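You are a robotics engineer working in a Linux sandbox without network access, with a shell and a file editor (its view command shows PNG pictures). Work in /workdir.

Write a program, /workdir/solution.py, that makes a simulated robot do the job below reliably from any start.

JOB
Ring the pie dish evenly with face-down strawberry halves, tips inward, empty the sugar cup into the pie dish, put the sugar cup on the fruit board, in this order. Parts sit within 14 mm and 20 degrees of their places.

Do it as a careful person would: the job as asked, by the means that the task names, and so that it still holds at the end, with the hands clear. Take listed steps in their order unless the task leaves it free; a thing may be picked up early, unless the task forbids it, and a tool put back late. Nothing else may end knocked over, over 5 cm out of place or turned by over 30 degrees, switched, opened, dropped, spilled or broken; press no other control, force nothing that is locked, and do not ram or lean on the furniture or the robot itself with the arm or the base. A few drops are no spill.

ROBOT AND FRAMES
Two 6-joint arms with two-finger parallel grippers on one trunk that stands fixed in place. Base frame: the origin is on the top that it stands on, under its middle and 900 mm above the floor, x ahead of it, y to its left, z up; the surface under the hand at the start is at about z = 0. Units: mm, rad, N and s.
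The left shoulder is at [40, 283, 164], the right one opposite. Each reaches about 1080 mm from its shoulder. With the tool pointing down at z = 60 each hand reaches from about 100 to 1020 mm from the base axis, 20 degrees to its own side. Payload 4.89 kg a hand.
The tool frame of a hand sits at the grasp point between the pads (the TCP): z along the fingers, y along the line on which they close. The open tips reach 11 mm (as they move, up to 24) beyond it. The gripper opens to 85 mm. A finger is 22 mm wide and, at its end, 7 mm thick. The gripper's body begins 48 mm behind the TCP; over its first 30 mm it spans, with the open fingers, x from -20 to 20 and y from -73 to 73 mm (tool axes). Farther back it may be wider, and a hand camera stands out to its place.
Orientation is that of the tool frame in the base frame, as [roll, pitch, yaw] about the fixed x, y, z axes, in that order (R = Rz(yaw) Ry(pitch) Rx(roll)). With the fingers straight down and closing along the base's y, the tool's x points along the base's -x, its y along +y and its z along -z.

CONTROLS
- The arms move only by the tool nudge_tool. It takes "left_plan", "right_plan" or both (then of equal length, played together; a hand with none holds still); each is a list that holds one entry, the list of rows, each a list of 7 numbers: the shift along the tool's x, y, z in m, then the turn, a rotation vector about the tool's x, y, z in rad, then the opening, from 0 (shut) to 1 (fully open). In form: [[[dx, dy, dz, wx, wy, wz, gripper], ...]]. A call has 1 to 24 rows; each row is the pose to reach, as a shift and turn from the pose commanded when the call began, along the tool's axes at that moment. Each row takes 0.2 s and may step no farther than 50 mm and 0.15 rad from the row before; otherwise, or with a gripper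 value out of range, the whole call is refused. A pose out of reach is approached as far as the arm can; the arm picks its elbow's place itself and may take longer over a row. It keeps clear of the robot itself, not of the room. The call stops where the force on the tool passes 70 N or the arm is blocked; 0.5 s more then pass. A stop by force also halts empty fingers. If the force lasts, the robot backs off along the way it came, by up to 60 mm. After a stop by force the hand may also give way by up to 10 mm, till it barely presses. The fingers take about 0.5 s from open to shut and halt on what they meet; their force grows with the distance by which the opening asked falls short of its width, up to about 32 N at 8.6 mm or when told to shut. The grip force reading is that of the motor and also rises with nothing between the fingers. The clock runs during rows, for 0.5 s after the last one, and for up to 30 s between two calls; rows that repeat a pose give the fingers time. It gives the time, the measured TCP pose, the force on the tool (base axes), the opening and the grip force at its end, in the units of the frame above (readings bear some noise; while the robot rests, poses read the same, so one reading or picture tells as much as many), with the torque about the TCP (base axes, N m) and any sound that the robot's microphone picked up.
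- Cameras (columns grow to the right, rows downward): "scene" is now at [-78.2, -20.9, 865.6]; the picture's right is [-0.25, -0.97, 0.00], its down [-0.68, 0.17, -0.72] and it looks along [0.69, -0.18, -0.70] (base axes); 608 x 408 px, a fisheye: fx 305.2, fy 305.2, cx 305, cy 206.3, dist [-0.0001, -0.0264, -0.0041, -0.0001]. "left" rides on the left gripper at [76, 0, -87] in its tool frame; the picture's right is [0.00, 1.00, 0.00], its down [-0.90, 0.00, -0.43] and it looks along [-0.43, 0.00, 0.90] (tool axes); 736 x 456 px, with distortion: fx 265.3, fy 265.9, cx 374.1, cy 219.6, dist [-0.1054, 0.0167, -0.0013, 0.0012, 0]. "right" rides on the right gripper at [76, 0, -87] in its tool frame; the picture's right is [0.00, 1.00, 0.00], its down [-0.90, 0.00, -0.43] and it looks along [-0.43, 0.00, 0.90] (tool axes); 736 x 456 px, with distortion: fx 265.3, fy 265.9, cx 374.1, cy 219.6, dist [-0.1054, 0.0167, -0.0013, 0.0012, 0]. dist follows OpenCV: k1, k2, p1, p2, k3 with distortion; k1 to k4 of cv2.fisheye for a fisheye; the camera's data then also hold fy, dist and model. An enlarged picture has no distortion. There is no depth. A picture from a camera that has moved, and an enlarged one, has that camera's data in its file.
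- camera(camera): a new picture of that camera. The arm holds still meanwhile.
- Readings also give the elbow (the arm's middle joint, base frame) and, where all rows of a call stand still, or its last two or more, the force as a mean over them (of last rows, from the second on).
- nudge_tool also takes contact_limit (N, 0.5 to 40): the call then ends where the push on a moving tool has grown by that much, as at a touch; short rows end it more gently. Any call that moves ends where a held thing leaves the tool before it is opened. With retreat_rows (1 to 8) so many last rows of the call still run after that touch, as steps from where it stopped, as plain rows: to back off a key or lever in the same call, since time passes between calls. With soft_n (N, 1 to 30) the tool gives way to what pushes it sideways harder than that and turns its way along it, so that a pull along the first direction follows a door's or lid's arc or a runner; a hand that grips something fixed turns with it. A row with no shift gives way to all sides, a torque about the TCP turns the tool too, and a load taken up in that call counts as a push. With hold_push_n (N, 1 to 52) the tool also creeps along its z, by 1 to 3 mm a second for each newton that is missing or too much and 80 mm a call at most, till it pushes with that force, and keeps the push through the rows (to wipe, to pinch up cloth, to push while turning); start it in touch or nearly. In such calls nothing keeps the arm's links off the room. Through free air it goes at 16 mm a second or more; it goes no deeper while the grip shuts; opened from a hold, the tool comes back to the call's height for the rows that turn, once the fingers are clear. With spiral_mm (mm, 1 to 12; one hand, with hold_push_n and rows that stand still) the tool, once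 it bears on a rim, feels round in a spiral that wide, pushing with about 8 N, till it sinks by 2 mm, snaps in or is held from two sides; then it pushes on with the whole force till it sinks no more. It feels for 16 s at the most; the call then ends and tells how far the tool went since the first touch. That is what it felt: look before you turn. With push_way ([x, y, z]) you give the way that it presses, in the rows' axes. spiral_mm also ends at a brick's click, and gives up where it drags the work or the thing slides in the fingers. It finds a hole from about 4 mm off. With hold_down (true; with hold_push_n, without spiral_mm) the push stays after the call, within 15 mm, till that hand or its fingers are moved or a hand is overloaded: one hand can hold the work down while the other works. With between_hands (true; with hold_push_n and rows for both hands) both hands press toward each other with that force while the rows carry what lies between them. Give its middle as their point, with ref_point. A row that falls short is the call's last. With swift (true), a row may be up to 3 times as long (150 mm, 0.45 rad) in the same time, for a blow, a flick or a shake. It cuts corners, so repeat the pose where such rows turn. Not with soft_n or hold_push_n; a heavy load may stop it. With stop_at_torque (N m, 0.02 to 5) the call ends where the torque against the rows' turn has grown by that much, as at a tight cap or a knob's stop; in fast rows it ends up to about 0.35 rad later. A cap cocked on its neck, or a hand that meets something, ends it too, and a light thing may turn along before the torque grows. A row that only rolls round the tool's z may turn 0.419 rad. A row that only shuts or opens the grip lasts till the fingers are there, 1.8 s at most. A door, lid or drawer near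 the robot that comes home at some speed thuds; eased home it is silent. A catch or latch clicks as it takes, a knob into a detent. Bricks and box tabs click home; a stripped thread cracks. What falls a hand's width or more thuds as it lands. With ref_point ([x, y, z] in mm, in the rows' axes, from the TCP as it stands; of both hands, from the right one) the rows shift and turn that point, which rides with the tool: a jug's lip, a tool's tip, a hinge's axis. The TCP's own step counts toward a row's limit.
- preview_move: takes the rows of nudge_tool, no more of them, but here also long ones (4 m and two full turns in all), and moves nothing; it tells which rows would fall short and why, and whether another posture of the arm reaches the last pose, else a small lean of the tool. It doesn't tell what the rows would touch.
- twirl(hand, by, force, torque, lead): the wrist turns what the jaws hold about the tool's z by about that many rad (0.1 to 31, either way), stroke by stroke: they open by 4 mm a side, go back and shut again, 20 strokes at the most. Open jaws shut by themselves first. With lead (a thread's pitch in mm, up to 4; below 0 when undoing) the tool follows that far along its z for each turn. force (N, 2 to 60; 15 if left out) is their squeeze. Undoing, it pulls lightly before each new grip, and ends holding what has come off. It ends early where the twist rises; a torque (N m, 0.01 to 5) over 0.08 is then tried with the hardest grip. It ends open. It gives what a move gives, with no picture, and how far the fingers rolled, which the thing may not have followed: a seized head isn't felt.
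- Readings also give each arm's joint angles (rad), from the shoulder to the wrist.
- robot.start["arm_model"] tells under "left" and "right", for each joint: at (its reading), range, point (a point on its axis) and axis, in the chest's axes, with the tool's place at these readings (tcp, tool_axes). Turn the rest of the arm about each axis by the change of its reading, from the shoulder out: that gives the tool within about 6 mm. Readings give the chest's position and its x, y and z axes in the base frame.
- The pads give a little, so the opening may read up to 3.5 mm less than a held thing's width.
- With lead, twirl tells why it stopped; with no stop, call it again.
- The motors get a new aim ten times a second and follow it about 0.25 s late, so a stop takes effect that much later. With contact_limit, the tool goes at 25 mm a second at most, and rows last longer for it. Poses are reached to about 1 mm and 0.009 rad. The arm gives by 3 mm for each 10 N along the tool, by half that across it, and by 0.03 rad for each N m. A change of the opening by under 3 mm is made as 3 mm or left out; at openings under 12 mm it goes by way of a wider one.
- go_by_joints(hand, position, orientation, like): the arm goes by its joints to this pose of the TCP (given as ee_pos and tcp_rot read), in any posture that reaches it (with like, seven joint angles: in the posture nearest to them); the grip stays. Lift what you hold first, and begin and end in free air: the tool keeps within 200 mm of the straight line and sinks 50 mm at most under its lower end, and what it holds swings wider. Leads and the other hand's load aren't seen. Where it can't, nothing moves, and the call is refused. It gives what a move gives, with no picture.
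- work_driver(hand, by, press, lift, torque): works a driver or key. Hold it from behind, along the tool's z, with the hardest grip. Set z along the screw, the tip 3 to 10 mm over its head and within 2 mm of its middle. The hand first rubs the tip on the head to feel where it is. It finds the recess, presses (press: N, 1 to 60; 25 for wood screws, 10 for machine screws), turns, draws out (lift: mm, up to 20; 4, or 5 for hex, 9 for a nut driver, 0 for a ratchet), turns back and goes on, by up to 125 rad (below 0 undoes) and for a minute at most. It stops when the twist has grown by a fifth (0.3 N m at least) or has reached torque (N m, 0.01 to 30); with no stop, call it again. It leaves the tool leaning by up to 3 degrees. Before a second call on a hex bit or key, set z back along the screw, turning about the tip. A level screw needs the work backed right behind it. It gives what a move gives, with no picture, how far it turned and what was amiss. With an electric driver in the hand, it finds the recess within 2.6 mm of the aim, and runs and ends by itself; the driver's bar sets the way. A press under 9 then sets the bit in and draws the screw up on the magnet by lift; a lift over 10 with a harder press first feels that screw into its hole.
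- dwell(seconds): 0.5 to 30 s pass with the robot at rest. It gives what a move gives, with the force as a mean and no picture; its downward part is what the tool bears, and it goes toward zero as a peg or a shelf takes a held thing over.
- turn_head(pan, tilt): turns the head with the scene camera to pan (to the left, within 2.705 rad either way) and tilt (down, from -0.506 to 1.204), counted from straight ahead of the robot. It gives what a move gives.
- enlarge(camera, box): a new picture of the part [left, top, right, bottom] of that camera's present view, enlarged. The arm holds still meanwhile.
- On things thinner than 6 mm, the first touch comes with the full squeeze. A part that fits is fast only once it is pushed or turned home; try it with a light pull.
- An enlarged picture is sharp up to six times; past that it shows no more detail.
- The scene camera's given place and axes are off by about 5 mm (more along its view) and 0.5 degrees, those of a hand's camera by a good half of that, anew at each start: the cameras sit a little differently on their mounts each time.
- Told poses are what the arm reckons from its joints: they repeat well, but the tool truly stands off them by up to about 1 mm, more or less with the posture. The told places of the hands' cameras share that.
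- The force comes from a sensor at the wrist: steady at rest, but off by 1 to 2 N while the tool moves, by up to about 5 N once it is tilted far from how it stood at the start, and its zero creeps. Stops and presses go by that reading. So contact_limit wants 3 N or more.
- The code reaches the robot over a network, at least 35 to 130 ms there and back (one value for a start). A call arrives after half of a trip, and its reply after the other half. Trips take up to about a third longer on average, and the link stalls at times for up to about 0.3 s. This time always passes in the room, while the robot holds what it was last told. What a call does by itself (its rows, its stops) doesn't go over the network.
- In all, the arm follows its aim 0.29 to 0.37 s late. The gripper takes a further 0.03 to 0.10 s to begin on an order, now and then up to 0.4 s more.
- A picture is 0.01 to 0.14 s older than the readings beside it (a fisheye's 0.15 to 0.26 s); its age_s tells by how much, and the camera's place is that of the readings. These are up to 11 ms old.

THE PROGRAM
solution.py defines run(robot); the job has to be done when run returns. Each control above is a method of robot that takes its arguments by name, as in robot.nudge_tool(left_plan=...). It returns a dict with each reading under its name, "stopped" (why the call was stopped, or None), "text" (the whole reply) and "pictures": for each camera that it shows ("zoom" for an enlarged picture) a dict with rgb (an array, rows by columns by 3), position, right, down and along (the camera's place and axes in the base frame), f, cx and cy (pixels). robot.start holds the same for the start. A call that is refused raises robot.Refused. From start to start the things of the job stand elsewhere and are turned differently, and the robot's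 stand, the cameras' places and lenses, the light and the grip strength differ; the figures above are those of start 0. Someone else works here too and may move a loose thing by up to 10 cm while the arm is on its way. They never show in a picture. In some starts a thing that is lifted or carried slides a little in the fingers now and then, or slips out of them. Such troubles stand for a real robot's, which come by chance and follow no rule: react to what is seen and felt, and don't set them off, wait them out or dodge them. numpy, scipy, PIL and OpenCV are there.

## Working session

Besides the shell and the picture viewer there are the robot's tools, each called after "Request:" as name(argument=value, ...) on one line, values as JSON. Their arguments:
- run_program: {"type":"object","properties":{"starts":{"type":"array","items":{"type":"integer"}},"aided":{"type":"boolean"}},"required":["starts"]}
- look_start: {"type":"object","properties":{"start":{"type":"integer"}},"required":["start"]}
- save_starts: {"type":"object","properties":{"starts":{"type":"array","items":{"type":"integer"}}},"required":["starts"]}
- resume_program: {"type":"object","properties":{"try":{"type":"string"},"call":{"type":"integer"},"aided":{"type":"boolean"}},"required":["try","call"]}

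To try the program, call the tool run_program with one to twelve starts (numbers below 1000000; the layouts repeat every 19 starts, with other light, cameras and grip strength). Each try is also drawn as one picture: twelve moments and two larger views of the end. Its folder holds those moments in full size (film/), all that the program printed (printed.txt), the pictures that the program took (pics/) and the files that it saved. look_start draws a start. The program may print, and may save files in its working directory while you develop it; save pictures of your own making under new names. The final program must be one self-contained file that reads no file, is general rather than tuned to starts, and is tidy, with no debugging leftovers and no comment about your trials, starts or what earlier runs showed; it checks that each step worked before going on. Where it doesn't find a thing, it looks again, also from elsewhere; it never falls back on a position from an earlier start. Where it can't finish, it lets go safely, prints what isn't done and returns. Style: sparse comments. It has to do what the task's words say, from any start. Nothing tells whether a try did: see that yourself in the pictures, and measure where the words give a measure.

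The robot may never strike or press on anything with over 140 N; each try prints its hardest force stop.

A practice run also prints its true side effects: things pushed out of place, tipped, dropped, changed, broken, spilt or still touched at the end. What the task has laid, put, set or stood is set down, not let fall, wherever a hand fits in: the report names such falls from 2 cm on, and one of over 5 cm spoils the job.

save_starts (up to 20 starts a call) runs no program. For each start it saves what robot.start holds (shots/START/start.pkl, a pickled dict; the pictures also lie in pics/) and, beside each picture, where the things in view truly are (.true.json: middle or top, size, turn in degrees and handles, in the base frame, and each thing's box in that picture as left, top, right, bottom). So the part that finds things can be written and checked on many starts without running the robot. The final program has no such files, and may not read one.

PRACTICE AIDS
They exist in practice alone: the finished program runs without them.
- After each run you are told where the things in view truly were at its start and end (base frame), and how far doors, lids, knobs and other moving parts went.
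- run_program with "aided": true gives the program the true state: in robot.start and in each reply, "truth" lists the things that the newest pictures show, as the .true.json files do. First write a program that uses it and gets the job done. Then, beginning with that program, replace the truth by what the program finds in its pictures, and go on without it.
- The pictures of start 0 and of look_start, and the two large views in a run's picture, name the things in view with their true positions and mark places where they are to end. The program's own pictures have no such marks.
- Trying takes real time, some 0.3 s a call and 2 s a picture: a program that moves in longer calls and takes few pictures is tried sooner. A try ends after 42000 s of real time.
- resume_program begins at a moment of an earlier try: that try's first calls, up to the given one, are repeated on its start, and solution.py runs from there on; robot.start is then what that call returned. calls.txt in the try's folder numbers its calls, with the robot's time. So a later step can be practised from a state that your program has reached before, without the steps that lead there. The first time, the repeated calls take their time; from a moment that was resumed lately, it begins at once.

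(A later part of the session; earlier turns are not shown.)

```bash
cd /workdir && wc -l src/*.py && cat build.py && cat src/a_vision.py
```

```text
  321 src/a_vision.py
  141 src/b_arm.py
  770 src/c_job.py
   47 src/dev.py
 1279 total
import sys
s=''.join(open(f'src/{n}.py').read() for n in('a_vision','b_arm','c_job'))
if len(sys.argv)>1 and sys.argv[1]=='final':
    s=''.join(l for l in s.splitlines(True) if '#DEV' not in l)
else:
    s+=open('src/dev.py').read()
    for f in sys.argv[1:]: s+=open(f).read()
compile(s,'solution.py','exec'); open('solution.py','w').write(s); print(len(s.splitlines()),'lines')
"""Ring the pie dish with strawberry halves, pour the sugar in, stand the cup on the fruit board."""
from collections import namedtuple
from functools import lru_cache
from itertools import product

import cv2
import numpy as np
from scipy.optimize import least_squares, linear_sum_assignment
from scipy.spatial.transform import Rotation

# Sizes of the things, in mm.
DISH_R, DISH_H, FLOOR_R, FLOOR_Z = 101.0, 40.0, 80.0, 5.0
BOARD_SIZE, BOARD_Z = np.array([260.0, 170.0]), 12.0
CUP_R, CUP_H = 22.5, 34.0
# Radius of a half along its axis, from the cut end to the tip.
PROFILE = [(-21.8, 13.9), (-19.8, 16.3), (-16.3, 17.5), (-11.2, 18.1), (-5.1, 17.5), (2.0, 15.8),
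           (9.2, 12.7), (14.2, 9.8), (18.3, 6.7), (20.8, 3.6), (21.8, 1.8)]
FACE_DOWN = np.array([[s, r * np.cos(a), r * np.sin(a)] for s, r in PROFILE for a in np.linspace(0, np.pi, 11)])
# On its back a half rests with the tip a little down.
FACE_UP = Rotation.from_euler("y", 0.19).apply(FACE_DOWN * [1, 1, -1]) + [1.5, 0, 16.2]

Blob = namedtuple("Blob", "rays face_up")
Half = namedtuple("Half", "xy tip z misfit face_up")
Board = namedtuple("Board", "xy turn")


def unit(angle):
    return np.stack([np.cos(angle), np.sin(angle)], -1)


def wrap(angle):
    return (angle + np.pi) % (2 * np.pi) - np.pi


def dist(a, b=0.0):
    return np.linalg.norm(np.subtract(a, b), axis=-1)


def bearing(v):
    return np.arctan2(v[1], v[0])


def circle(n):
    return np.arange(n) * 2 * np.pi / n


def blur(image, sigma):
    return cv2.GaussianBlur(image, (0, 0), sigma)


COMPASS = unit(circle(32)).T


# ---------------------------------------------------------------- pictures

class Grid:
    """A level patch of the room as an image: rows along x, columns along y."""

    def __init__(self, centre, reach, step):
        reach = np.broadcast_to(reach, 2)
        self.step, self.corner = step, np.asarray(centre) - reach
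        self.shape = tuple((2 * reach / step).astype(int) + 1)
        self.xy = self.corner + step * np.stack(np.indices(self.shape), -1)

    def shifted(self, image, offset):
        """The image's value at every grid point plus the offset."""
        move = np.float32([[1, 0, -offset[1] / self.step], [0, 1, -offset[0] / self.step]])
        return cv2.warpAffine(image, move, self.shape[::-1])

    def sample(self, image, xy):
        at = ((xy - self.corner) / self.step).astype(np.float32).reshape(-1, np.shape(xy)[-2], 2)
        return cv2.remap(image, at[..., 1], at[..., 0], cv2.INTER_LINEAR).reshape(np.shape(xy)[:-1])

    def peaks(self, score, count, apart):
        score, found = score.copy(), []
        for _ in range(count):
            at = np.unravel_index(score.argmax(), self.shape)
            found.append((self.xy[at], float(score[at])))
            score[dist(self.xy, self.xy[at]) < apart] = -np.inf
        return found


class View:
    """A hand camera's picture; `mount` is that camera's shift and turn off its told place."""

    def __init__(self, picture, mount):
        self.rgb = picture["rgb"].astype(np.float32)
        self.focal = np.array([picture["f"], picture.get("fy", picture["f"])])
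        self.middle = np.array([picture["cx"], picture["cy"]])
        self.lens = np.array(picture.get("dist", np.zeros(5)), float)
        self.told_origin = np.array(picture["position"], float)
        self.told_axes = np.array([picture[k] for k in ("right", "down", "along")], float)
        self.size = np.array(self.rgb.shape[1::-1])
        self.mount = mount

    def pose(self):
        turn = Rotation.from_rotvec(self.mount[3:]).as_matrix()
        return self.told_origin + self.mount[:3] @ self.told_axes, turn.T @ self.told_axes

    def pixels(self, xy, z):
        origin, axes = self.pose()
        v = (xy - origin[:2]) @ axes[:, :2].T + (z - origin[2]) * axes[:, 2]
        x, y = np.moveaxis(np.clip(v[..., :2] / np.maximum(v[..., 2:], 1e-3), -3, 3), -1, 0)
        k1, k2, p1, p2, k3 = self.lens
        r = x * x + y * y
        radial = 1 + r * (k1 + r * (k2 + r * k3))
        bent = np.stack([x * radial + 2 * p1 * x * y + p2 * (r + 2 * x * x),
                         y * radial + 2 * p2 * x * y + p1 * (r + 2 * y * y)], -1)
        return np.where(r[..., None] < 5, bent * self.focal + self.middle, -100.0)

    def rays(self, pixels):
        bent = ((pixels - self.middle) / self.focal).reshape(-1, 1, 2)
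        flat = cv2.undistortPointsIter(bent, np.eye(3), self.lens, None, None, (cv2.TERM_CRITERIA_COUNT, 30, 0))
        return np.c_[flat[:, 0], np.ones(len(flat))]

    def cast(self, rays, z):
        origin, axes = self.pose()
        way = rays @ axes
        return origin[:2] + way[:, :2] * (z - origin[2]) / np.minimum(way[:, 2:], -1e-3)

    def plan(self, grid, z):
        """The level z seen from straight above, and where the picture covers it."""
        at = self.pixels(grid.xy, z).astype(np.float32)
        coarser = np.median(dist(at[1:], at[:-1]))
        source = blur(self.rgb, 0.4 * coarser) if coarser > 1.3 else self.rgb
        image = cv2.remap(source, at[..., 0], at[..., 1], cv2.INTER_LINEAR, borderMode=cv2.BORDER_REPLICATE)
        return image, np.all((at > 1) & (at < self.size - 2), -1)


def colourfulness(image):
    return (image.max(-1) - image.min(-1)) / (image.max(-1) + 20)


# ---------------------------------------------------------------- halves

def cut_at_necks(contour):
    """Parts the contour of things that touch into one for each."""
    points = contour[::len(contour) // 120 + 1].astype(float)
    along = np.r_[0, np.cumsum(dist(points, np.roll(points, -1, 0)))]
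    arc = np.abs(along[:-1, None] - along[:-1])
    arc = np.minimum(arc, along[-1] - arc)
    neck = (dist(points[:, None], points) + 0.04 * along[-1]) / (arc + 1e-6)
    neck[arc < 60] = 1
    if neck.min() > 0.46:
        return [contour]
    i, k = np.sort(np.unravel_index(neck.argmin(), neck.shape)) * (len(contour) // 120 + 1)
    return cut_at_necks(contour[i:k + 1]) + cut_at_necks(np.r_[contour[k:], contour[:i + 1]])


def shows_cut_face(image, contour):
    """Whether the red thing in this contour has the pale core of a cut face."""
    def colours(sizes):
        at = np.int32(contour.mean(0) + np.multiply.outer(sizes, contour - contour.mean(0))).reshape(-1, 2)
        return image[at[:, 1], at[:, 0]]

    red, green, _ = np.median(colours(np.linspace(0.62, 0.9, 5)), 0)
    return bool(np.percentile(colours(0.35 * np.linspace(0.1, 1, 6) ** 0.5)[:, 1], 20) > max(0.53 * red, 1.2 * green))


def red_blobs(view):
    """The red things in a picture, with their convex outlines as rays."""
    image = cv2.resize(blur(view.rgb, 0.8), None, fx=2, fy=2)
    red, green, blue = np.moveaxis(image, -1, 0)
    redness = red - np.maximum(green, blue) - np.maximum(green - blue, 0)
    core = cv2.morphologyEx((redness > 0.1 * (red + green) + 4).astype(np.uint8), cv2.MORPH_OPEN, np.ones((3, 3)))
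    fringe = redness > 0.33 * cv2.dilate(redness * core, np.ones((11, 11))) + 1
    mask = cv2.morphologyEx(core | cv2.dilate(core, np.ones((7, 7))) & fringe, cv2.MORPH_OPEN, np.ones((3, 3)))
    blobs = []
    for contour in cv2.findContours(mask, cv2.RETR_EXTERNAL, cv2.CHAIN_APPROX_NONE)[0]:
        for part in cut_at_necks(contour[:, 0]):
            hull = cv2.convexHull(part)[:, 0]
            if cv2.contourArea(part) > 250 and hull.min() > 2 and np.all(hull < 2 * view.size - 4):
                blobs.append(Blob(view.rays((hull + 0.5) / 2 - 0.5), shows_cut_face(image, part)))
    return blobs


def outline_error(view, seen, xy, tip, z, shape=FACE_DOWN):
    """By how much the seen outline sticks out of a half's, in every direction."""
    origin = view.pose()[0]
    flat = xy + shape[:, :2] @ [unit(tip), unit(tip + np.pi / 2)]
    shadow = origin[:2] + (flat - origin[:2]) * (origin[2] - z) / (origin[2] - z - shape[:, 2:])
    error = (seen @ COMPASS).max(0) - (shadow @ COMPASS).max(0)
    return error - np.clip(error.mean(), -2.0, 1.5)


def fit_half(view, blob, z):
    seen = view.cast(blob.rays, z)

    def error(pose):
        return outline_error(view, seen, pose[:2], pose[2], z, FACE_UP if blob.face_up else FACE_DOWN)

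    def centred(tip):
        pose = np.r_[seen.mean(0), tip]
        for _ in range(2):
            pose[:2] += 1.8 * (COMPASS * error(pose)).mean(1)
        return pose

    fit = least_squares(error, min(map(centred, circle(18)), key=lambda pose: (error(pose) ** 2).sum()))
    return Half(fit.x[:2], wrap(fit.x[2]), z, np.sqrt((fit.fun ** 2).mean()), blob.face_up)


# ---------------------------------------------------------------- rims

def line_strength(grey, angle, width, length):
    """Response to a thin dark line that runs across the direction `angle`; sizes in pixels."""
    span = np.arange(-int(2 * length), int(2 * length) + 1)
    rows, cols = np.meshgrid(span, span, indexing="ij")
    across = (rows * np.cos(angle) + cols * np.sin(angle)) / width
    along = (cols * np.cos(angle) - rows * np.sin(angle)) / length
    bell = np.exp(-0.5 * (across ** 2 + along ** 2))
    kernel = bell * (across ** 2 - (bell * across ** 2).sum() / bell.sum())
    return cv2.filter2D(grey, -1, (kernel / bell.sum()).astype(np.float32))


def rim_votes(view, grid, radius, z, width):
    """For every grid point: the summed evidence of a rim round it, and the share of that rim in view."""
    image, seen = view.plan(grid, z)
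    grey = np.log(image.mean(-1) + 8)
    seen = seen.astype(np.float32)
    angles = circle(48)[:24]
    lines = np.array([line_strength(grey, a, width / grid.step, (0.6 * radius ** 0.5 + 1) / grid.step) ** 2
                      for a in angles])
    busy = blur(lines.mean(0), 2 * width / grid.step)
    lines = np.sqrt(np.minimum(lines / (busy + (np.median(busy[seen > 0]) if seen.any() else 1.0) + 1e-9), 6))
    coloured = 0.7 * (colourfulness(image) > 0.38).astype(np.float32)
    votes, cover = np.zeros((2, *grid.shape), np.float32)
    for k, angle in enumerate(angles):
        line = blur(lines[k] - lines[(k + 12) % 24] - coloured, width / grid.step) * seen
        for way in (unit(angle), -unit(angle)):
            votes += grid.shifted(line, radius * way) / 48
            cover += grid.shifted(seen, radius * way) / 48
    return votes, cover


def find_rims(views, centre, reach, radius, z, step, count=1):
    """The likeliest middles of a level rim within reach of a point, with their scores."""
    grid = Grid(centre, np.add(reach, radius + 12), step)
    votes, cover = np.sum([rim_votes(view, grid, radius, z, 1.2 * step) for view in views], 0)
    score = blur(votes, 1.0) / np.maximum(cover, 0.7)
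    score[np.any(np.abs(grid.xy - centre) > reach, -1)] = -np.inf
    return grid.peaks(score, count, 25)


def steel_look(views, xy, z):
    """How much a spot looks like the inside of a steel cup: darker than its surroundings, and colourless."""
    grid = Grid(xy, 46, 2.0)
    off = dist(grid.xy, xy)
    for view in sorted(views, key=lambda view: dist(view.told_origin[:2], xy)):
        image, seen = view.plan(grid, z)
        if seen[off < CUP_R].all():
            grey = np.log(image.mean(-1) + 8)
            darker = np.median(grey[off > CUP_R + 8]) - np.median(grey[off < CUP_R - 3])
            return min(darker, 0.5) - 3 * (colourfulness(image) > 0.38).mean()
    return -1.0


def graininess(view, centre, z):
    """Relative contrast of grain-sized texture on the floor of the cup."""
    grid = Grid(centre, 18, 0.3)
    grey = np.log(view.plan(grid, z)[0].mean(-1) + 8)
    return float(np.abs(blur(grey, 1.5) - blur(grey, 4))[dist(grid.xy, centre) < 11].mean())


# ---------------------------------------------------------------- board

def board_edge(turn):
    """Points along the board's edges about its middle, and their inward normals."""
    points, normals = [], []
    for k in range(4):
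        out, along = unit(turn + k * np.pi / 2), unit(turn + (k + 1) * np.pi / 2)
        depth, length = np.roll(BOARD_SIZE, k) / 2
        for s in np.arange(15 - length, length - 14, 5):
            points.append(depth * out + s * along)
            normals.append(-out)
    return np.array(points), np.array(normals)


def find_board(view, centre, reach, turns=circle(90)[:45]):
    """The pale rectangle of the board's size near a point: its pose, and how well its edges show."""
    grid = Grid(centre, reach + 170, 1.5)
    image, seen = view.plan(grid, BOARD_Z)
    hand = cv2.dilate((image.max(-1) < 0.25 * np.percentile(view.rgb, 80)).astype(np.uint8), np.ones((5, 5)))
    seen = (seen & (hand == 0)).astype(np.float32)
    pale = np.log(image[..., :2].min(-1) + 8)
    plain = seen * (colourfulness(image) < 0.38)

    def best(sigma, places, turns, count):
        change = sigma * np.array(np.gradient(blur(pale, sigma)))
        slope = change / (np.hypot(*change) + 0.018) * plain
        table = []
        for turn in turns:
            points, normals = board_edge(turn)
            points = places.xy.reshape(-1, 1, 2) + points
            total = sum(grid.sample(slope[i], points) @ normals[:, i] for i in (0, 1))
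            table.append(total / np.maximum(grid.sample(seen, points).sum(1) + 10, 0.45 * len(normals)))
        table = np.reshape(table, (-1, *places.shape))
        return [(Board(xy, turns[table[:, dist(places.xy, xy) == 0].argmax()]), score)
                for xy, score in places.peaks(table.max(0), count, 20)]

    return max((best(1.2, Grid(rough.xy, 8, 0.5), rough.turn + np.radians(np.arange(-4, 4.1, 0.5)), 1)[0]
                for rough, _ in best(3.5, Grid(centre, reach, 5.0), turns, 3)), key=lambda found: found[1])


def off_board(board, xy):
    """How far a point lies outside the board; below zero inside."""
    local = (xy - board.xy) @ np.array([unit(board.turn), unit(board.turn + np.pi / 2)]).T
    return (np.abs(local) - BOARD_SIZE / 2).max(-1)


def calibrate(mount, sightings, halves):
    """Fits a camera's mount to sightings (view, rays, index) of face-down halves from several sides."""
    def errors(p):
        mount[:] = p[:6]
        poses = p[6:].reshape(-1, 3)
        parts = [outline_error(view, view.cast(rays, halves[k].z), poses[k, :2], poses[k, 2], halves[k].z)
                 for view, rays, k in sightings]
        return np.concatenate(parts + [p[:3] / 3, p[3:6] / 0.004])

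    guess = np.concatenate([mount] + [[*half.xy, half.tip] for half in halves])
    fit = least_squares(errors, guess, loss="soft_l1", f_scale=0.5, x_scale="jac", max_nfev=20)
    return float(np.sqrt((errors(fit.x) ** 2).mean()))
```

```bash
cd /workdir && cat src/b_arm.py && cat src/dev.py
```

```text
# ---------------------------------------------------------------- arms

FULL_GAP = 85.0
CAMERA_OUT, CAMERA_BACK = 76.0, 87.0
TRAVEL_Z, LOOK_Z, PARK_Z = 100.0, 185.0, 320.0


def tips(gap):
    """How far the fingertips reach beyond the TCP."""
    return np.interp(gap, [0, 20, 38, 50, 60, 85], [24.3, 24.3, 23.2, 21.2, 19.1, 11.5])


def tool_axes(yaw, lean=0.0):
    """At yaw 0 the hand camera is on the robot's side; a lean swings the fingers toward the camera."""
    return Rotation.from_euler("ZY", [yaw, lean + np.pi]).as_matrix()


@lru_cache
def hand_shape(gap):
    """Points on the pads, their backs, the knuckles, the body and the camera, in tool axes."""
    edges = [(11, 0, 0, 38), (11, 7, 0, 38), (7.5, 13.5, 7, 44), (14, 0, 45, 58), (14, 33, 45, 58)]
    fingers = [(x, side * (gap / 2 + out), tips(gap) - up) for wide, out, low, high in edges
               for up in np.arange(low, high, 4) for x in (-wide, 0, wide) for side in (-1, 1)]
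    corners = [(-20, 20, -50), (20, 20, -50), (-54, 13, -82), (-54, 13, -122), (64, 13, -92), (87, 13, -82),
               (98, 13, -106), (-12, 68, -75), (12, 68, -75)]
    return np.array(fingers + [(x, side * y, z) for x, y, z in corners for side in (-1, 1)])


def hand_at(xy, z, yaw, lean, gap):
    return np.r_[xy, z] + hand_shape(gap) @ tool_axes(yaw, lean).T


class Arm:
    def __init__(self, robot, side):
        self.robot, self.side = robot, side
        self.base = np.array(robot.start["arm_model"][side]["point"][0][:2])
        self.outward = np.sign(self.base[1])
        self.mount, self.calibrated = np.zeros(6), False
        self.asked_gap = FULL_GAP
        self.read(robot.start)

    def read(self, reply):
        self.pos = np.array(reply[self.side + "_ee_pos"], float)
        self.axes = Rotation.from_euler("xyz", reply[self.side + "_tcp_rot"]).as_matrix()
        self.gap, self.squeeze = reply[self.side + "_finger_gap"], reply[self.side + "_grasp_force"]
        self.xy, self.z = self.pos[:2], self.pos[2]
        self.lean = np.arctan2(self.axes[2, 0], -self.axes[2, 2])
        self.yaw = bearing(self.axes[:, 1]) - np.pi / 2

    def heading(self, xy):
        """Direction of the arm's plane when its wrist is over xy."""
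        return bearing(xy - self.base) + self.outward * np.arcsin(min(134 / dist(xy, self.base), 1))

    def reaches(self, xy, z, yaw, lean=0.0):
        axes = tool_axes(yaw, lean)
        wrist = np.r_[xy, z] - 242 * axes[:, 2]
        heading = self.heading(wrist[:2])
        link = np.cross(axes[:, 2], np.r_[unit(heading + np.pi / 2), 0])
        if dist(link) < 0.25:
            return False
        link /= dist(link)
        forearm_end = wrist - 100 * link
        span = np.hypot((forearm_end[:2] - self.base) @ unit(heading), forearm_end[2] - 164)
        return 200 < span < 800 and forearm_end[2] > 135 and -link @ axes[:, 0] > np.cos(2.85)

    def unwound(self, xy, yaw):
        heading = self.heading(xy)
        return heading + wrap(yaw - heading)

    def play(self, poses, **options):
        rows = [[*(self.axes.T @ (pos - self.pos) / 1000), *Rotation.from_matrix(self.axes.T @ axes).as_rotvec(),
                 gap / FULL_GAP] for pos, axes, gap in poses]
        reply = self.robot.nudge_tool(**{self.side + "_plan": [np.array(rows).tolist()]}, **options)
        self.read(reply)
        if reply["stopped"]: log("stopped", self.pos, reply["stopped"][:110])  #DEV
        return not reply["stopped"]

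    def go(self, xy=None, z=None, yaw=None, lean=None, gap=None, step=40.0, turn=0.13, touch=None):
        """Moves in a straight line; false if it was stopped on the way."""
        xy, z = self.xy if xy is None else xy, self.z if z is None else z
        goal = np.r_[xy, z, self.unwound(xy, self.yaw if yaw is None else yaw), self.lean if lean is None else lean]
        self.asked_gap = self.asked_gap if gap is None else gap
        options = {"contact_limit": touch} if touch else {}
        for _ in range(6):
            here = np.r_[self.pos, self.unwound(self.xy, self.yaw), self.lean]
            count = int(max(dist(goal[:3], here[:3]) / step, dist(goal[3:], here[3:]) / turn)) + 1
            way = np.linspace(here, goal, count + 1)[1:25]
            if not self.play([(p[:3], tool_axes(*p[3:]), self.asked_gap) for p in way], **options):
                return False
            if count <= 24:
                return True
        return False

    def grip(self, *gaps):
        """Drives the fingers through these openings and lets them settle."""
        self.asked_gap = gaps[-1]
        self.play([(self.pos, self.axes, gap) for gap in gaps for _ in range(2)])

    def travel(self, xy, z, yaw, lean=0.0, gap=None):
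        """Goes there with an empty hand, over everything on the counter."""
        if self.z < TRAVEL_Z - 5 and dist(xy, self.xy) > 25:
            self.go(z=TRAVEL_Z)
        if z < TRAVEL_Z - 5 and dist(xy, self.xy) > 25:
            self.go(xy, TRAVEL_Z, yaw, lean, gap)
        return self.go(xy, z, yaw, lean, gap)

    def park(self):
        spot = self.base + [380, 90 * self.outward]
        if dist(self.xy, spot) > 20:
            if self.z < LOOK_Z - 10:
                self.go(self.xy + 25 * unit(bearing(self.base - self.xy)) * (self.z > 60), LOOK_Z)
            self.go(spot, PARK_Z, 0.0, 0.0)

    def vantage(self, xy, z, yaws=None):
        """A hand pose at height z whose camera looks down on xy, or None."""
        ahead = CAMERA_OUT - 0.17 * (z + CAMERA_BACK)
        options = [(abs(aside) + 8 * abs(wrap(yaw - self.yaw)),
                    xy + ahead * unit(yaw) + aside * unit(yaw + np.pi / 2), yaw)
                   for yaw in (circle(16) if yaws is None else yaws) for aside in np.linspace(-0.8, 0.8, 9) * z]
        for _, spot, yaw in sorted(options, key=lambda option: option[0]):
            if self.reaches(spot, z, yaw):
                return spot, z, yaw
        return None

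    def look(self, xy=None, z=0.0, radius=0.0):
        """A picture; enlarged on the disc round xy if one is given."""
        if xy is not None:
            lens = View(self.robot.start["pictures"][self.side], np.zeros(6))
            lens.told_origin = self.pos + self.axes @ [CAMERA_OUT, 0, -CAMERA_BACK]
            lens.told_axes = lens.told_axes @ self.start_axes() @ self.axes.T
            ring = lens.pixels(xy + radius * COMPASS.T, z)
            low, high = np.clip(ring.min(0), 0, lens.size), np.clip(ring.max(0), 0, lens.size)
            if np.all(high - low > 40):
                reply = self.robot.enlarge(camera=self.side, box=[int(v) for v in (*low, *high)])
                return View(reply["pictures"]["zoom"], self.mount)
        return View(self.robot.camera(camera=self.side)["pictures"][self.side], self.mount)

    def start_axes(self):
        return Rotation.from_euler("xyz", self.robot.start[self.side + "_tcp_rot"]).as_matrix()


import pickle, time
np.set_printoptions(precision=1, suppress=True, linewidth=200)
DEV = dict(tag='', rec=None, lines=[])
def tag(t): DEV['tag'] = t
def fmt(a):
    if isinstance(a, (float, np.floating)): return f'{a:.3g}' if abs(a) < 1 else f'{a:.1f}'
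    if isinstance(a, (list, tuple)): return '(' + ' '.join(map(fmt, a)) + ')'
    return str(a)
def log(*a):
    r = DEV['rec']
    if r is None: return
    with open('log.txt', 'a') as f: f.write(f"{r.last['t']:6.1f} c{r.calls} p{r.n-1} " + ' '.join(map(fmt, a)) + '\n')
def check(name, xy, half=None):
    r = DEV['rec']
    if r is None: return
    T = [t for t in (r.truth or []) if t['name'] == name]
    if not T:
        log('   =', name, np.array(xy), *([np.degrees(half.tip), 'z', half.z, 'fit', half.misfit] if half else [])); return
    t = min(T, key=lambda t: dist(t['centre'][:2], xy))
    log('   ?', name, np.array(xy), 'err', xy - t['centre'][:2], *([np.degrees(wrap(half.tip - np.radians(t['yaw'] + 90 + 180 * (t['tilt'] > 150)))), 'UP' * half.face_up, 'tilt', t['tilt'], 'z', half.z, 'fit', half.misfit] if half else []))
class Rec:
    def __init__(s, robot):
        s.r = robot; s.start = robot.start; s.Refused = robot.Refused; s.last = robot.start; s.n = 0; s.calls = 0
        s.truth = robot.start.get('truth'); s.known = {}; DEV['rec'] = s; s.mounts = {}
    def __getattr__(s, name):
        f = getattr(s.r, name)
        def call(**kw):
            out = f(**kw); s.calls += 1
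            if 'left_ee_pos' in out: s.last = out
            if 'sound' in out.get('text', '') or 'thud' in out.get('text', ''): log('SOUND', [l for l in out['text'].split('\n') if 'sound' in l or 'thud' in l])
            if out.get('pictures'):
                s.truth = out.get('truth')
                for t in s.truth or []:
                    if t['name'] in ('pie dish', 'fruit board', 'sugar cup'):
                        o = s.known.get(t['name'])
                        if o is not None and dist(o, t['centre']) > 1.5: log('MOVED', t['name'], o, t['centre'], t['tilt'])
                        s.known[t['name']] = t['centre']
                for t in s.truth or []:
                    if t['name'] == 'strawberry half' and t['tilt'] > 6 and tuple(t['centre']) not in s.known: s.known[tuple(t['centre'])] = 1; log('TILTED', t['centre'], t['tilt'], t['yaw'])
            for c, p in out.get('pictures', {}).items():
                q = {k: v for k, v in p.items() if k != 'rgb'}
                cv2.imwrite(f"p{s.n:03d}_{DEV['tag']}.png", p['rgb'][..., ::-1])
                pickle.dump(dict(pic=q, cam=kw.get('camera'), zoom=c == 'zoom', truth=out.get('truth'), read={k: v for k, v in s.last.items() if k not in ('pictures', 'truth', 'text')}), open(f"p{s.n:03d}_{DEV['tag']}.pkl", 'wb')); s.n += 1
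            return out
        return call
```

```bash
cd /workdir && sed -n 1,400p src/c_job.py
```

```text
# ---------------------------------------------------------------- the job

COUNTER_MIDDLE, COUNTER_REACH = np.array([620.0, 0.0]), np.array([240.0, 700.0])
RING_R = 53.0            # the cut ends then lie just inside the dish's wall
GRIP_BACK = 7.5          # a half is held this far behind its middle, where it is widest
OPEN_GAP, HOLD_GAP, RELEASE_GAP, SLIDE_GAP = 47.0, 31.2, 41.5, 14.0
CARRY_Z = 71.5           # a held half just clears the dish's rim
CUP_GRIP_Z, CUP_CARRY_Z, CUP_GAP = 30.0, 77.0, 62.0
CUP_LEAN, POUR_LEAN = np.radians(56), np.radians(-70)
GOOD_FIT = 1.3


class GiveUp(Exception):
    pass


def grip_point(xy, tip):
    return xy - GRIP_BACK * unit(tip)


def rim_of(half):
    """Points round the cut face of a half."""
    flat = half.xy + FACE_DOWN[FACE_DOWN[:, 2] < 0.1, :2] @ [unit(half.tip), unit(half.tip + np.pi / 2)]
    return np.c_[flat, np.full(len(flat), half.z + (11 if half.face_up else 1))]


def turning_poses(half):
    """Where the hand takes a face-up half from behind, and where it has turned that half past upright."""
    return [(half.xy + along * unit(half.tip), half.z + height, half.tip + np.pi, np.radians(lean))
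            for along, height, lean in ((-19.7, 24.5, 63), (-0.5, 31.5, -52))]


def likely_cups(views):
    """Places that look like the cup, the likeliest first."""
    rims = find_rims(views, COUNTER_MIDDLE, COUNTER_REACH, CUP_R, CUP_H, 1.5, 16)
    return [xy for xy, _ in sorted(rims, key=lambda rim: -rim[1] - steel_look(views, rim[0], CUP_H))[:3]]


class Job:
    def __init__(self, robot):
        self.robot = robot
        self.arms = [Arm(robot, "left"), Arm(robot, "right")]
        self.arm = None
        self.dish = self.board = self.slipped_at = None
        self.inside, self.outside, self.bystanders, self.cup_guesses = [], [], [], []
        self.failed_grips, self.slides = [], []
        self.count = 0
        self.cup_full = True

    def use(self, arm):
        """Gives the working space to this arm."""
        for other in self.arms:
            if other is not arm:
                other.park()
        self.arm = arm
        return arm

    def nearest_arm(self, xy):
        return min(self.arms, key=lambda arm: dist(arm.base, xy))

    def look_down_on(self, xy, z, radius, height=LOOK_Z):
        """A picture from above, by the working arm if it gets there."""
        arm = self.arm or self.nearest_arm(xy)
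        pose = arm.vantage(xy, height)
        if pose is None:
            arm = self.nearest_arm(xy)
            pose = arm.vantage(xy, height)
        if pose is None:
            raise GiveUp("a thing is out of reach")
        self.use(arm).travel(*pose)
        return arm.look(xy, z, radius)

    # ------------------------------------------------------------ finding things

    def survey(self, attempt):
        """Wide pictures of the counter from both hands, from another place at each attempt."""
        x, spread, z, yaw = [(640, 0, 290, 0.0), (600, 80, 260, 0.5), (670, -30, 250, -0.4)][attempt % 3]
        spots = [np.array([x, 170.0 + spread]), np.array([x, -300.0 - spread])]
        for arm in self.arms:
            if arm.z < LOOK_Z - 10:
                arm.go(z=LOOK_Z)
        for arm, spot in sorted(zip(self.arms, spots), key=lambda pair: pair[0] is not self.arm):
            arm.go(spot, z, yaw * arm.outward, 0.0, FULL_GAP)
        tag("survey")  #DEV
        return [view for arm in self.arms for view in (arm.look(), arm.look(arm.xy - 30 * unit(arm.yaw), 20, 170))]

    def level_at(self, xy):
        if self.dish is not None and dist(xy, self.dish) < DISH_R - 8:
            return FLOOR_Z
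        return BOARD_Z if off_board(self.board, xy) < 0 else 0.0

    def halves_in(self, view):
        """Every red thing of about a half's size, as (half, outline)."""
        found = []
        for blob in red_blobs(view):
            seen = view.cast(blob.rays, 15.0)
            widths = np.ptp(seen @ COMPASS, axis=0)
            if widths.min() > 14 and 28 < widths.max() < 100:
                found.append((fit_half(view, blob, self.level_at(seen.mean(0))), blob.rays))
        return found

    def find_laden_board(self):
        """Finds the board by the halves on it; gives the pictures in which it was found."""
        for attempt in range(3):
            views = self.survey(attempt)
            fits = [fit_half(view, blob, BOARD_Z) for view in views for blob in red_blobs(view)]
            spots = np.array([half.xy for half in fits if half.misfit < 1.6]).reshape(-1, 2)
            while len(spots):
                near = dist(spots[:, None], spots) < 130
                group = near[near.sum(1).argmax()]
                self.board, score = max((find_board(view, spots[group].mean(0), 90) for view in views[::2]),
                                        key=lambda found: found[1])
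                log("board", score); check("fruit board", self.board.xy)  #DEV
                if score > 0.5 and (off_board(self.board, spots[group]) < 0).mean() > 0.5:
                    return views
                spots = spots[~group]
        raise GiveUp("the fruit board was not found")

    def first_look(self):
        opening = [View(self.robot.start["pictures"][arm.side], arm.mount) for arm in self.arms]
        views = self.find_laden_board()
        for view in opening:
            things = [half for half, _ in self.halves_in(view)]
            self.bystanders += [half.xy for half in things if half.z != BOARD_Z]
            self.count = max(self.count, sum(half.z == BOARD_Z and half.misfit < 3 for half in things))
        self.cup_guesses = likely_cups(views)
        log("cups", self.cup_guesses); check("sugar cup", self.cup_guesses[0])  #DEV
        self.find_dish(views)
        self.use(self.nearest_arm(self.board.xy))
        self.look_at_board()
        self.count = max(self.count, len(self.outside))
        if not self.count:
            raise GiveUp("no strawberry halves were found")

    def find_dish(self, views=None):
        for attempt in range(3):
            guesses = find_rims(views or self.survey(attempt), COUNTER_MIDDLE, COUNTER_REACH, DISH_R - 2, DISH_H - 2,
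                                1.5, 3)
            log("dishes", guesses); check("pie dish", guesses[0][0])  #DEV
            if any(self.see_dish(xy) for xy, score in guesses if score > 0.35):
                return
            views = None
        raise GiveUp("the pie dish was not found")

    def see_dish(self, near):
        """Measures the dish and the halves in it from above; false if it is not near that place."""
        for _ in range(2):
            tag("dish")  #DEV
            view = self.look_down_on(near, DISH_H, DISH_R + 10)
            (xy, score), = find_rims([view], near, 40, DISH_R - 0.5, DISH_H - 1, 0.7)
            log("dish", score); check("pie dish", xy)  #DEV
            if score < 0.35:
                return False
            if dist(xy, near) < 12:
                self.dish = xy
                self.inside = [half for half, _ in self.halves_in(view) if dist(half.xy, xy) < FLOOR_R]
                for half in self.inside: check("strawberry half", half.xy, half)  #DEV
                return True
            near = xy
        return False

    def look_into_dish(self):
        if not self.see_dish(self.dish):
            self.find_dish()

    def look_at_board(self):
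        """Measures the board and the halves on it."""
        for attempt in range(4):
            tag("board")  #DEV
            view = self.look_down_on(self.board.xy, BOARD_Z, 400, 240.0)
            board, score = find_board(view, self.board.xy, 130)
            log("board", score); check("fruit board", board.xy)  #DEV
            if score < 0.5:
                self.board = max((find_board(wide, self.board.xy, 200) for wide in self.survey(attempt)[::2]),
                                 key=lambda found: found[1])[0]
                continue
            settled, self.board = dist(board.xy, self.board.xy) < 25, board
            if settled:
                self.outside = [half for half, _ in self.halves_in(view) if half.z == BOARD_Z]
                for half in self.outside: check("strawberry half", half.xy, half)  #DEV
                return
        raise GiveUp("the fruit board was not found")

    def strays_in(self, view):
        """Halves near the board or the dish that are not accounted for, the likeliest first."""
        known = self.bystanders + [other.xy for other in self.inside + self.outside]
        return sorted((half for half, _ in self.halves_in(view)
                       if min(off_board(self.board, half.xy), dist(half.xy, self.dish) - DISH_R) < 140
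                       and self.aside(half.xy) > -140 and all(dist(half.xy, xy) > 20 for xy in known)
                       and dist(half.xy, self.dish) > FLOOR_R - 10), key=lambda half: half.misfit)

    def find_strays(self, attempt):
        """Looks round the board and the dish for missing halves, then closely, and not through the glass."""
        tag("stray")  #DEV
        spots = [self.board.xy + share * (self.dish - self.board.xy)
                 for share in ((0.5, 0.0, 1.0), (0.3, 0.8, -0.3, 1.3))[attempt % 2]]
        for spot in spots if self.slipped_at is None else [self.slipped_at] + spots:
            for guess in self.strays_in(self.look_down_on(spot, 0.0, 500, 240.0 + 30 * (attempt % 2)))[:3]:
                view = self.look_down_on(guess.xy + 35 * unit(bearing(guess.xy - self.dish)), 0.0, 130)
                self.outside += [half for half in self.strays_in(view) if dist(half.xy, guess.xy) < 60
                                 and half.misfit < 3 + 2 * attempt][:self.missing()]
                for half in self.outside: check("strawberry half", half.xy, half)  #DEV
                if not self.missing():
                    return

    def missing(self):
        return max(self.count - len(self.inside) - len(self.outside), 0)

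    def aside(self, xy):
        """How far a point lies beyond the row in which the board and the dish stand."""
        return xy[0] - (self.board.xy[0] + self.dish[0]) / 2

    def calibrate(self, arm, halves):
        """Finds how the hand camera really sits, from the halves seen from three sides."""
        halves = [half for half in halves if half.misfit < GOOD_FIT and not half.face_up]
        if arm.calibrated or len(halves) < 3:
            return
        self.use(arm)
        middle = np.mean([half.xy for half in halves], 0)
        while not arm.reaches(middle, 150, arm.heading(middle)):
            middle = middle + 15 * unit(bearing(arm.base - middle))
        sightings = []
        tag("calib")  #DEV
        for turn, height in ((-1.7, 150), (0.0, 110), (1.7, 150)):
            arm.travel(middle, height, arm.heading(middle) + turn, gap=FULL_GAP)
            view = arm.look()
            for half, rays in self.halves_in(view):
                k = int(np.argmin([dist(half.xy, other.xy) for other in halves]))
                if half.misfit < GOOD_FIT and dist(half.xy, halves[k].xy) < 14:
                    sightings.append((view, rays, k))
        if len(sightings) >= 8 and len({id(view) for view, _, _ in sightings}) == 3:
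            error = calibrate(arm.mount, sightings, halves)
            log("calib", arm.side, len(sightings), error, arm.mount[:3], np.degrees(arm.mount[3:]))  #DEV
            arm.calibrated = error < 0.9
            if not arm.calibrated:
                arm.mount[:] = 0

    # ------------------------------------------------------------ room for the fingers

    def neighbours(self, half):
        return [other for other in self.inside + self.outside if dist(other.xy, half.xy) > 15]

    def room(self, points, level, others):
        """About how far points over this level stay from the dish's wall, the board and other halves."""
        xy, z = points[:, :2], points[:, 2]
        beyond_wall = dist(xy, self.dish) - np.interp(z, [0, DISH_H], [FLOOR_R + 3.5, DISH_R - 1.5])
        gaps = [np.maximum((-beyond_wall if level == FLOOR_Z else beyond_wall) - 2, z - DISH_H - 1)]
        if level < BOARD_Z:
            gaps.append(np.maximum(off_board(self.board, xy), z - BOARD_Z))
        for other in others:
            along, across = [unit(other.tip), unit(other.tip + np.pi / 2)] @ (xy - other.xy).T
            up = np.maximum(z - other.z - 18 * (other.face_up or other.misfit > GOOD_FIT), 0)
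            gaps.append(np.max([np.hypot(across, up) - np.interp(along, *np.transpose(PROFILE)),
                                np.abs(along) - PROFILE[-1][0], z - other.z - 25], 0))
        return float(np.min(gaps))

    def grip_room(self, half, others, gap=RELEASE_GAP):
        """The room that the fingers have round a half; none where it may lean on the board or hide behind glass."""
        hand = hand_at(grip_point(half.xy, half.tip), half.z + tips(gap), half.tip, 0.0, gap)
        room = min(self.room(hand, half.z, others), abs(off_board(self.board, half.xy)) - 8)
        if half.z == 0:
            room = min(room, off_board(self.board, rim_of(half)[:, :2]).min() + 1, dist(half.xy, self.dish) - 138)
        return room

    def can_grip(self, half):
        return (half.misfit < GOOD_FIT and self.grip_room(half, self.neighbours(half)) > 1.5
                and all(dist(half.xy, xy) > 5 for xy in self.failed_grips))

    def can_turn(self, arm, half, others):
        poses = turning_poses(half)
        return (off_board(self.board, half.xy) < -35 and all(arm.reaches(*pose) for pose in poses)
                and arm.reaches(half.xy, TRAVEL_Z, half.tip + np.pi)
                and all(self.room(hand_at(*pose, OPEN_GAP), BOARD_Z, others) > 8 for pose in poses))

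    # ------------------------------------------------------------ planning the ring

    def places(self, phase):
        return [(self.dish + RING_R * unit(angle), wrap(angle + np.pi)) for angle in phase + circle(self.count)]

    def sort_ring(self, phase):
        """For the ring at this phase: its free places, and the halves in the dish that are on none."""
        free, misplaced = [], list(self.inside)
        for xy, tip in self.places(phase):
            sitting = [k for k, half in enumerate(misplaced) if half.misfit < GOOD_FIT and not half.face_up
                       and dist(half.xy, xy) < 6.5 and abs(wrap(half.tip - tip)) < np.radians(11)]
            if sitting:
                misplaced.pop(sitting[0])
            else:
                free.append((xy, tip))
        return free, misplaced

    def ring_phases(self):
        """The phase that the halves in the dish have set, or else a choice of phases."""
        angles = np.array([bearing(half.xy - self.dish) for half in self.inside])
        if len(angles):
            phase = min(angles, key=lambda angle: len(self.sort_ring(angle)[0]))
            off = wrap((angles - phase) * self.count) / self.count
            phase += off[np.abs(off) < 0.12].mean()
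            if len(self.sort_ring(phase)[0]) < self.count:
                return [phase]
        return circle(8) / self.count

    def way_to_carry(self, half, xy, tip):
        """The handiest (effort, arm, flip) to take a half to a place; flip 0 has the camera on the tip's side."""
        ways = [(1000.0, None, 0.0)]
        for arm in self.arms:
            for flip in (0.0, np.pi):
                ends = [(grip_point(*end), end[1] + np.pi + flip) for end in ((half.xy, half.tip), (xy, tip))]
                if all(arm.reaches(spot, TRAVEL_Z, yaw) for spot, yaw in ends):
                    swing = abs(arm.unwound(*ends[0]) - arm.unwound(*ends[1]))
                    stretch = max(dist(spot, arm.base) for spot, _ in ends)
                    effort = swing + max(stretch - 800, 0) / 30 + 2 * (arm is not self.arm) + 1.5 * (flip > 0)
                    ways.append((effort, arm, flip))
        return min(ways, key=lambda way: way[0])

    def match(self, phase, ready):
        """Matches loose halves to free places; gives the whole effort, a ready half to go first and its place."""
        free, misplaced = self.sort_ring(phase)
        loose = misplaced + self.outside
        effort = np.array([[self.way_to_carry(half, *place)[0] for place in free] for half in loose])
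        for i, half in enumerate(loose):
            for k, (xy, _) in enumerate(free):
                if any(other is not half and dist(other.xy, xy) < 50 for other in misplaced):
                    effort[i, k] += 100
        pairs = list(zip(*linear_sum_assignment(effort)))
        first = [(i, k) for i, k in pairs if any(loose[i] is half for half in ready)]
        if not first:
            return np.inf, ready[0], None
        i, k = min(first, key=lambda pair: effort[pair] + dist(loose[pair[0]].xy, free[pair[1]][0]) / 80)
        return sum(effort[pair] for pair in pairs), loose[i], free[k] if effort[i, k] < 100 else None

    def spot_on_board(self, half):
        """A free place on the board near the dish; for a face-up half, if may be, one where it can be turned."""
        arm, others = self.nearest_arm(self.board.xy), self.neighbours(half)
        spots = Grid(self.board.xy, 132, 12).xy.reshape(-1, 2)
        spots = [xy for xy in spots[np.argsort(dist(spots, self.dish))] if off_board(self.board, xy) < -30
                 and dist(xy, half.xy) > 20 and all(dist(xy, other.xy) > 52 for other in others)]
        for xy in spots if half.face_up else []:
            for tip in -arm.outward * np.pi / 2 + np.radians([0, 30, -30]):
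                if (off_board(self.board, xy) < -45 and self.way_to_carry(half, xy, tip)[1] and all(
                        self.can_turn(arm, Half(xy + 6 * way, tip, BOARD_Z, 0.0, True), others)
                        for way in unit(circle(4)))):
                    return xy, tip
        for xy in spots:
            for tip in half.tip + circle(6):
                if self.grip_room(Half(xy, tip, BOARD_Z, 0.0, False), others) > 6 and self.way_to_carry(half, xy, tip)[1]:
                    return xy, tip
        raise GiveUp("a strawberry half is out of reach")

    def slide_goals(self, half):
        """(Cost, goal) of the slides that may free a half for the fingers; the cost is below zero if they do."""
        others = self.neighbours(half)
        at_first = min(self.room(rim_of(half), half.z, others), 0)
        for way in unit(circle(36)):
            cost = 3.0 * sum(dist(xy, half.xy) < 15 and way @ tried > 0.9 for xy, tried in self.slides)
            for length in (9, 14, 20, 28, *range(36, 140, 10)):
                moved = half._replace(xy=half.xy + length * way)
                cost += max(at_first - 1.5 - self.room(rim_of(moved), half.z, others), 0) ** 2 / 2
                if cost > 40 or (half.z == BOARD_Z and off_board(self.board, moved.xy) > -10):
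                    break
                astray = max(abs(self.aside(moved.xy) + 25) - 85, 0) / 4 * (half.z == 0)
                room = self.grip_room(moved, others)
                yield cost + astray + length / 40 - min(room, 10) / 2 + 6 * (room < 2.5), moved.xy

    def slide_hold(self, half, goal, caged):
        """The best (cost, arm, xy, z, yaw, gap) to slide a half: loosely between the fingers, or under their tips."""
        move, holds = goal - half.xy, []
        if caged:
            reach = (rim_of(half)[:, :2] - half.xy) @ move / dist(move)
            middle = half.xy + (reach.min() + reach.max()) / 2 * move / dist(move)
            gap, heights, turns, others = round(np.ptp(reach) + 7), (3.5, 14.5), circle(2), self.neighbours(half)
        else:
            middle, gap, heights, turns, others = grip_point(half.xy, half.tip), SLIDE_GAP, (15,), circle(8), []
        for height, turn, shift in product(heights, turns, (0, -4, 4, -8, 8)):
            yaw = bearing(move) + np.pi / 2 + turn
            xy, z = middle + shift * unit(yaw), half.z + height + tips(gap)
            room = min(self.room(hand_at(xy + share * move, z, yaw, 0.0, gap), half.z, others)
                       for share in np.linspace(0, 1, 6))
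            cost = 2 * abs(np.sin(turn)) + abs(shift) / 4 + height / 20 - min(room, 4)
            holds += [(cost + 0.3 * (arm is not self.arm) + 0.05 * abs(wrap(yaw - arm.heading(xy))), arm, xy, z, yaw, gap)
                      for arm in self.arms
                      if room > 1 and arm.reaches(xy, TRAVEL_Z, yaw) and arm.reaches(xy + move, TRAVEL_Z, yaw)]
        return min(holds, key=lambda hold: hold[0], default=None)

    def best_slide(self, halves):
        """The (cost, half, goal, hold) that best frees one of these; a face-up half rolls under the fingertips."""
        plans = [(cost + 5 * (caged != half.face_up), half, goal, caged)
                 for half in halves for cost, goal in self.slide_goals(half) for caged in (False, True)]
        for cost, half, goal, caged in sorted(plans, key=lambda plan: plan[0])[:150]:
            hold = self.slide_hold(half, goal, caged)
            if hold:
                return cost, half, goal, hold[1:]
        return np.inf, halves[0], None, None

    def lay_ring(self):
        """Looks, makes one move and looks again, till every place of the ring is taken."""
        searches = 0
        self.calibrate(self.arm, self.outside)
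```

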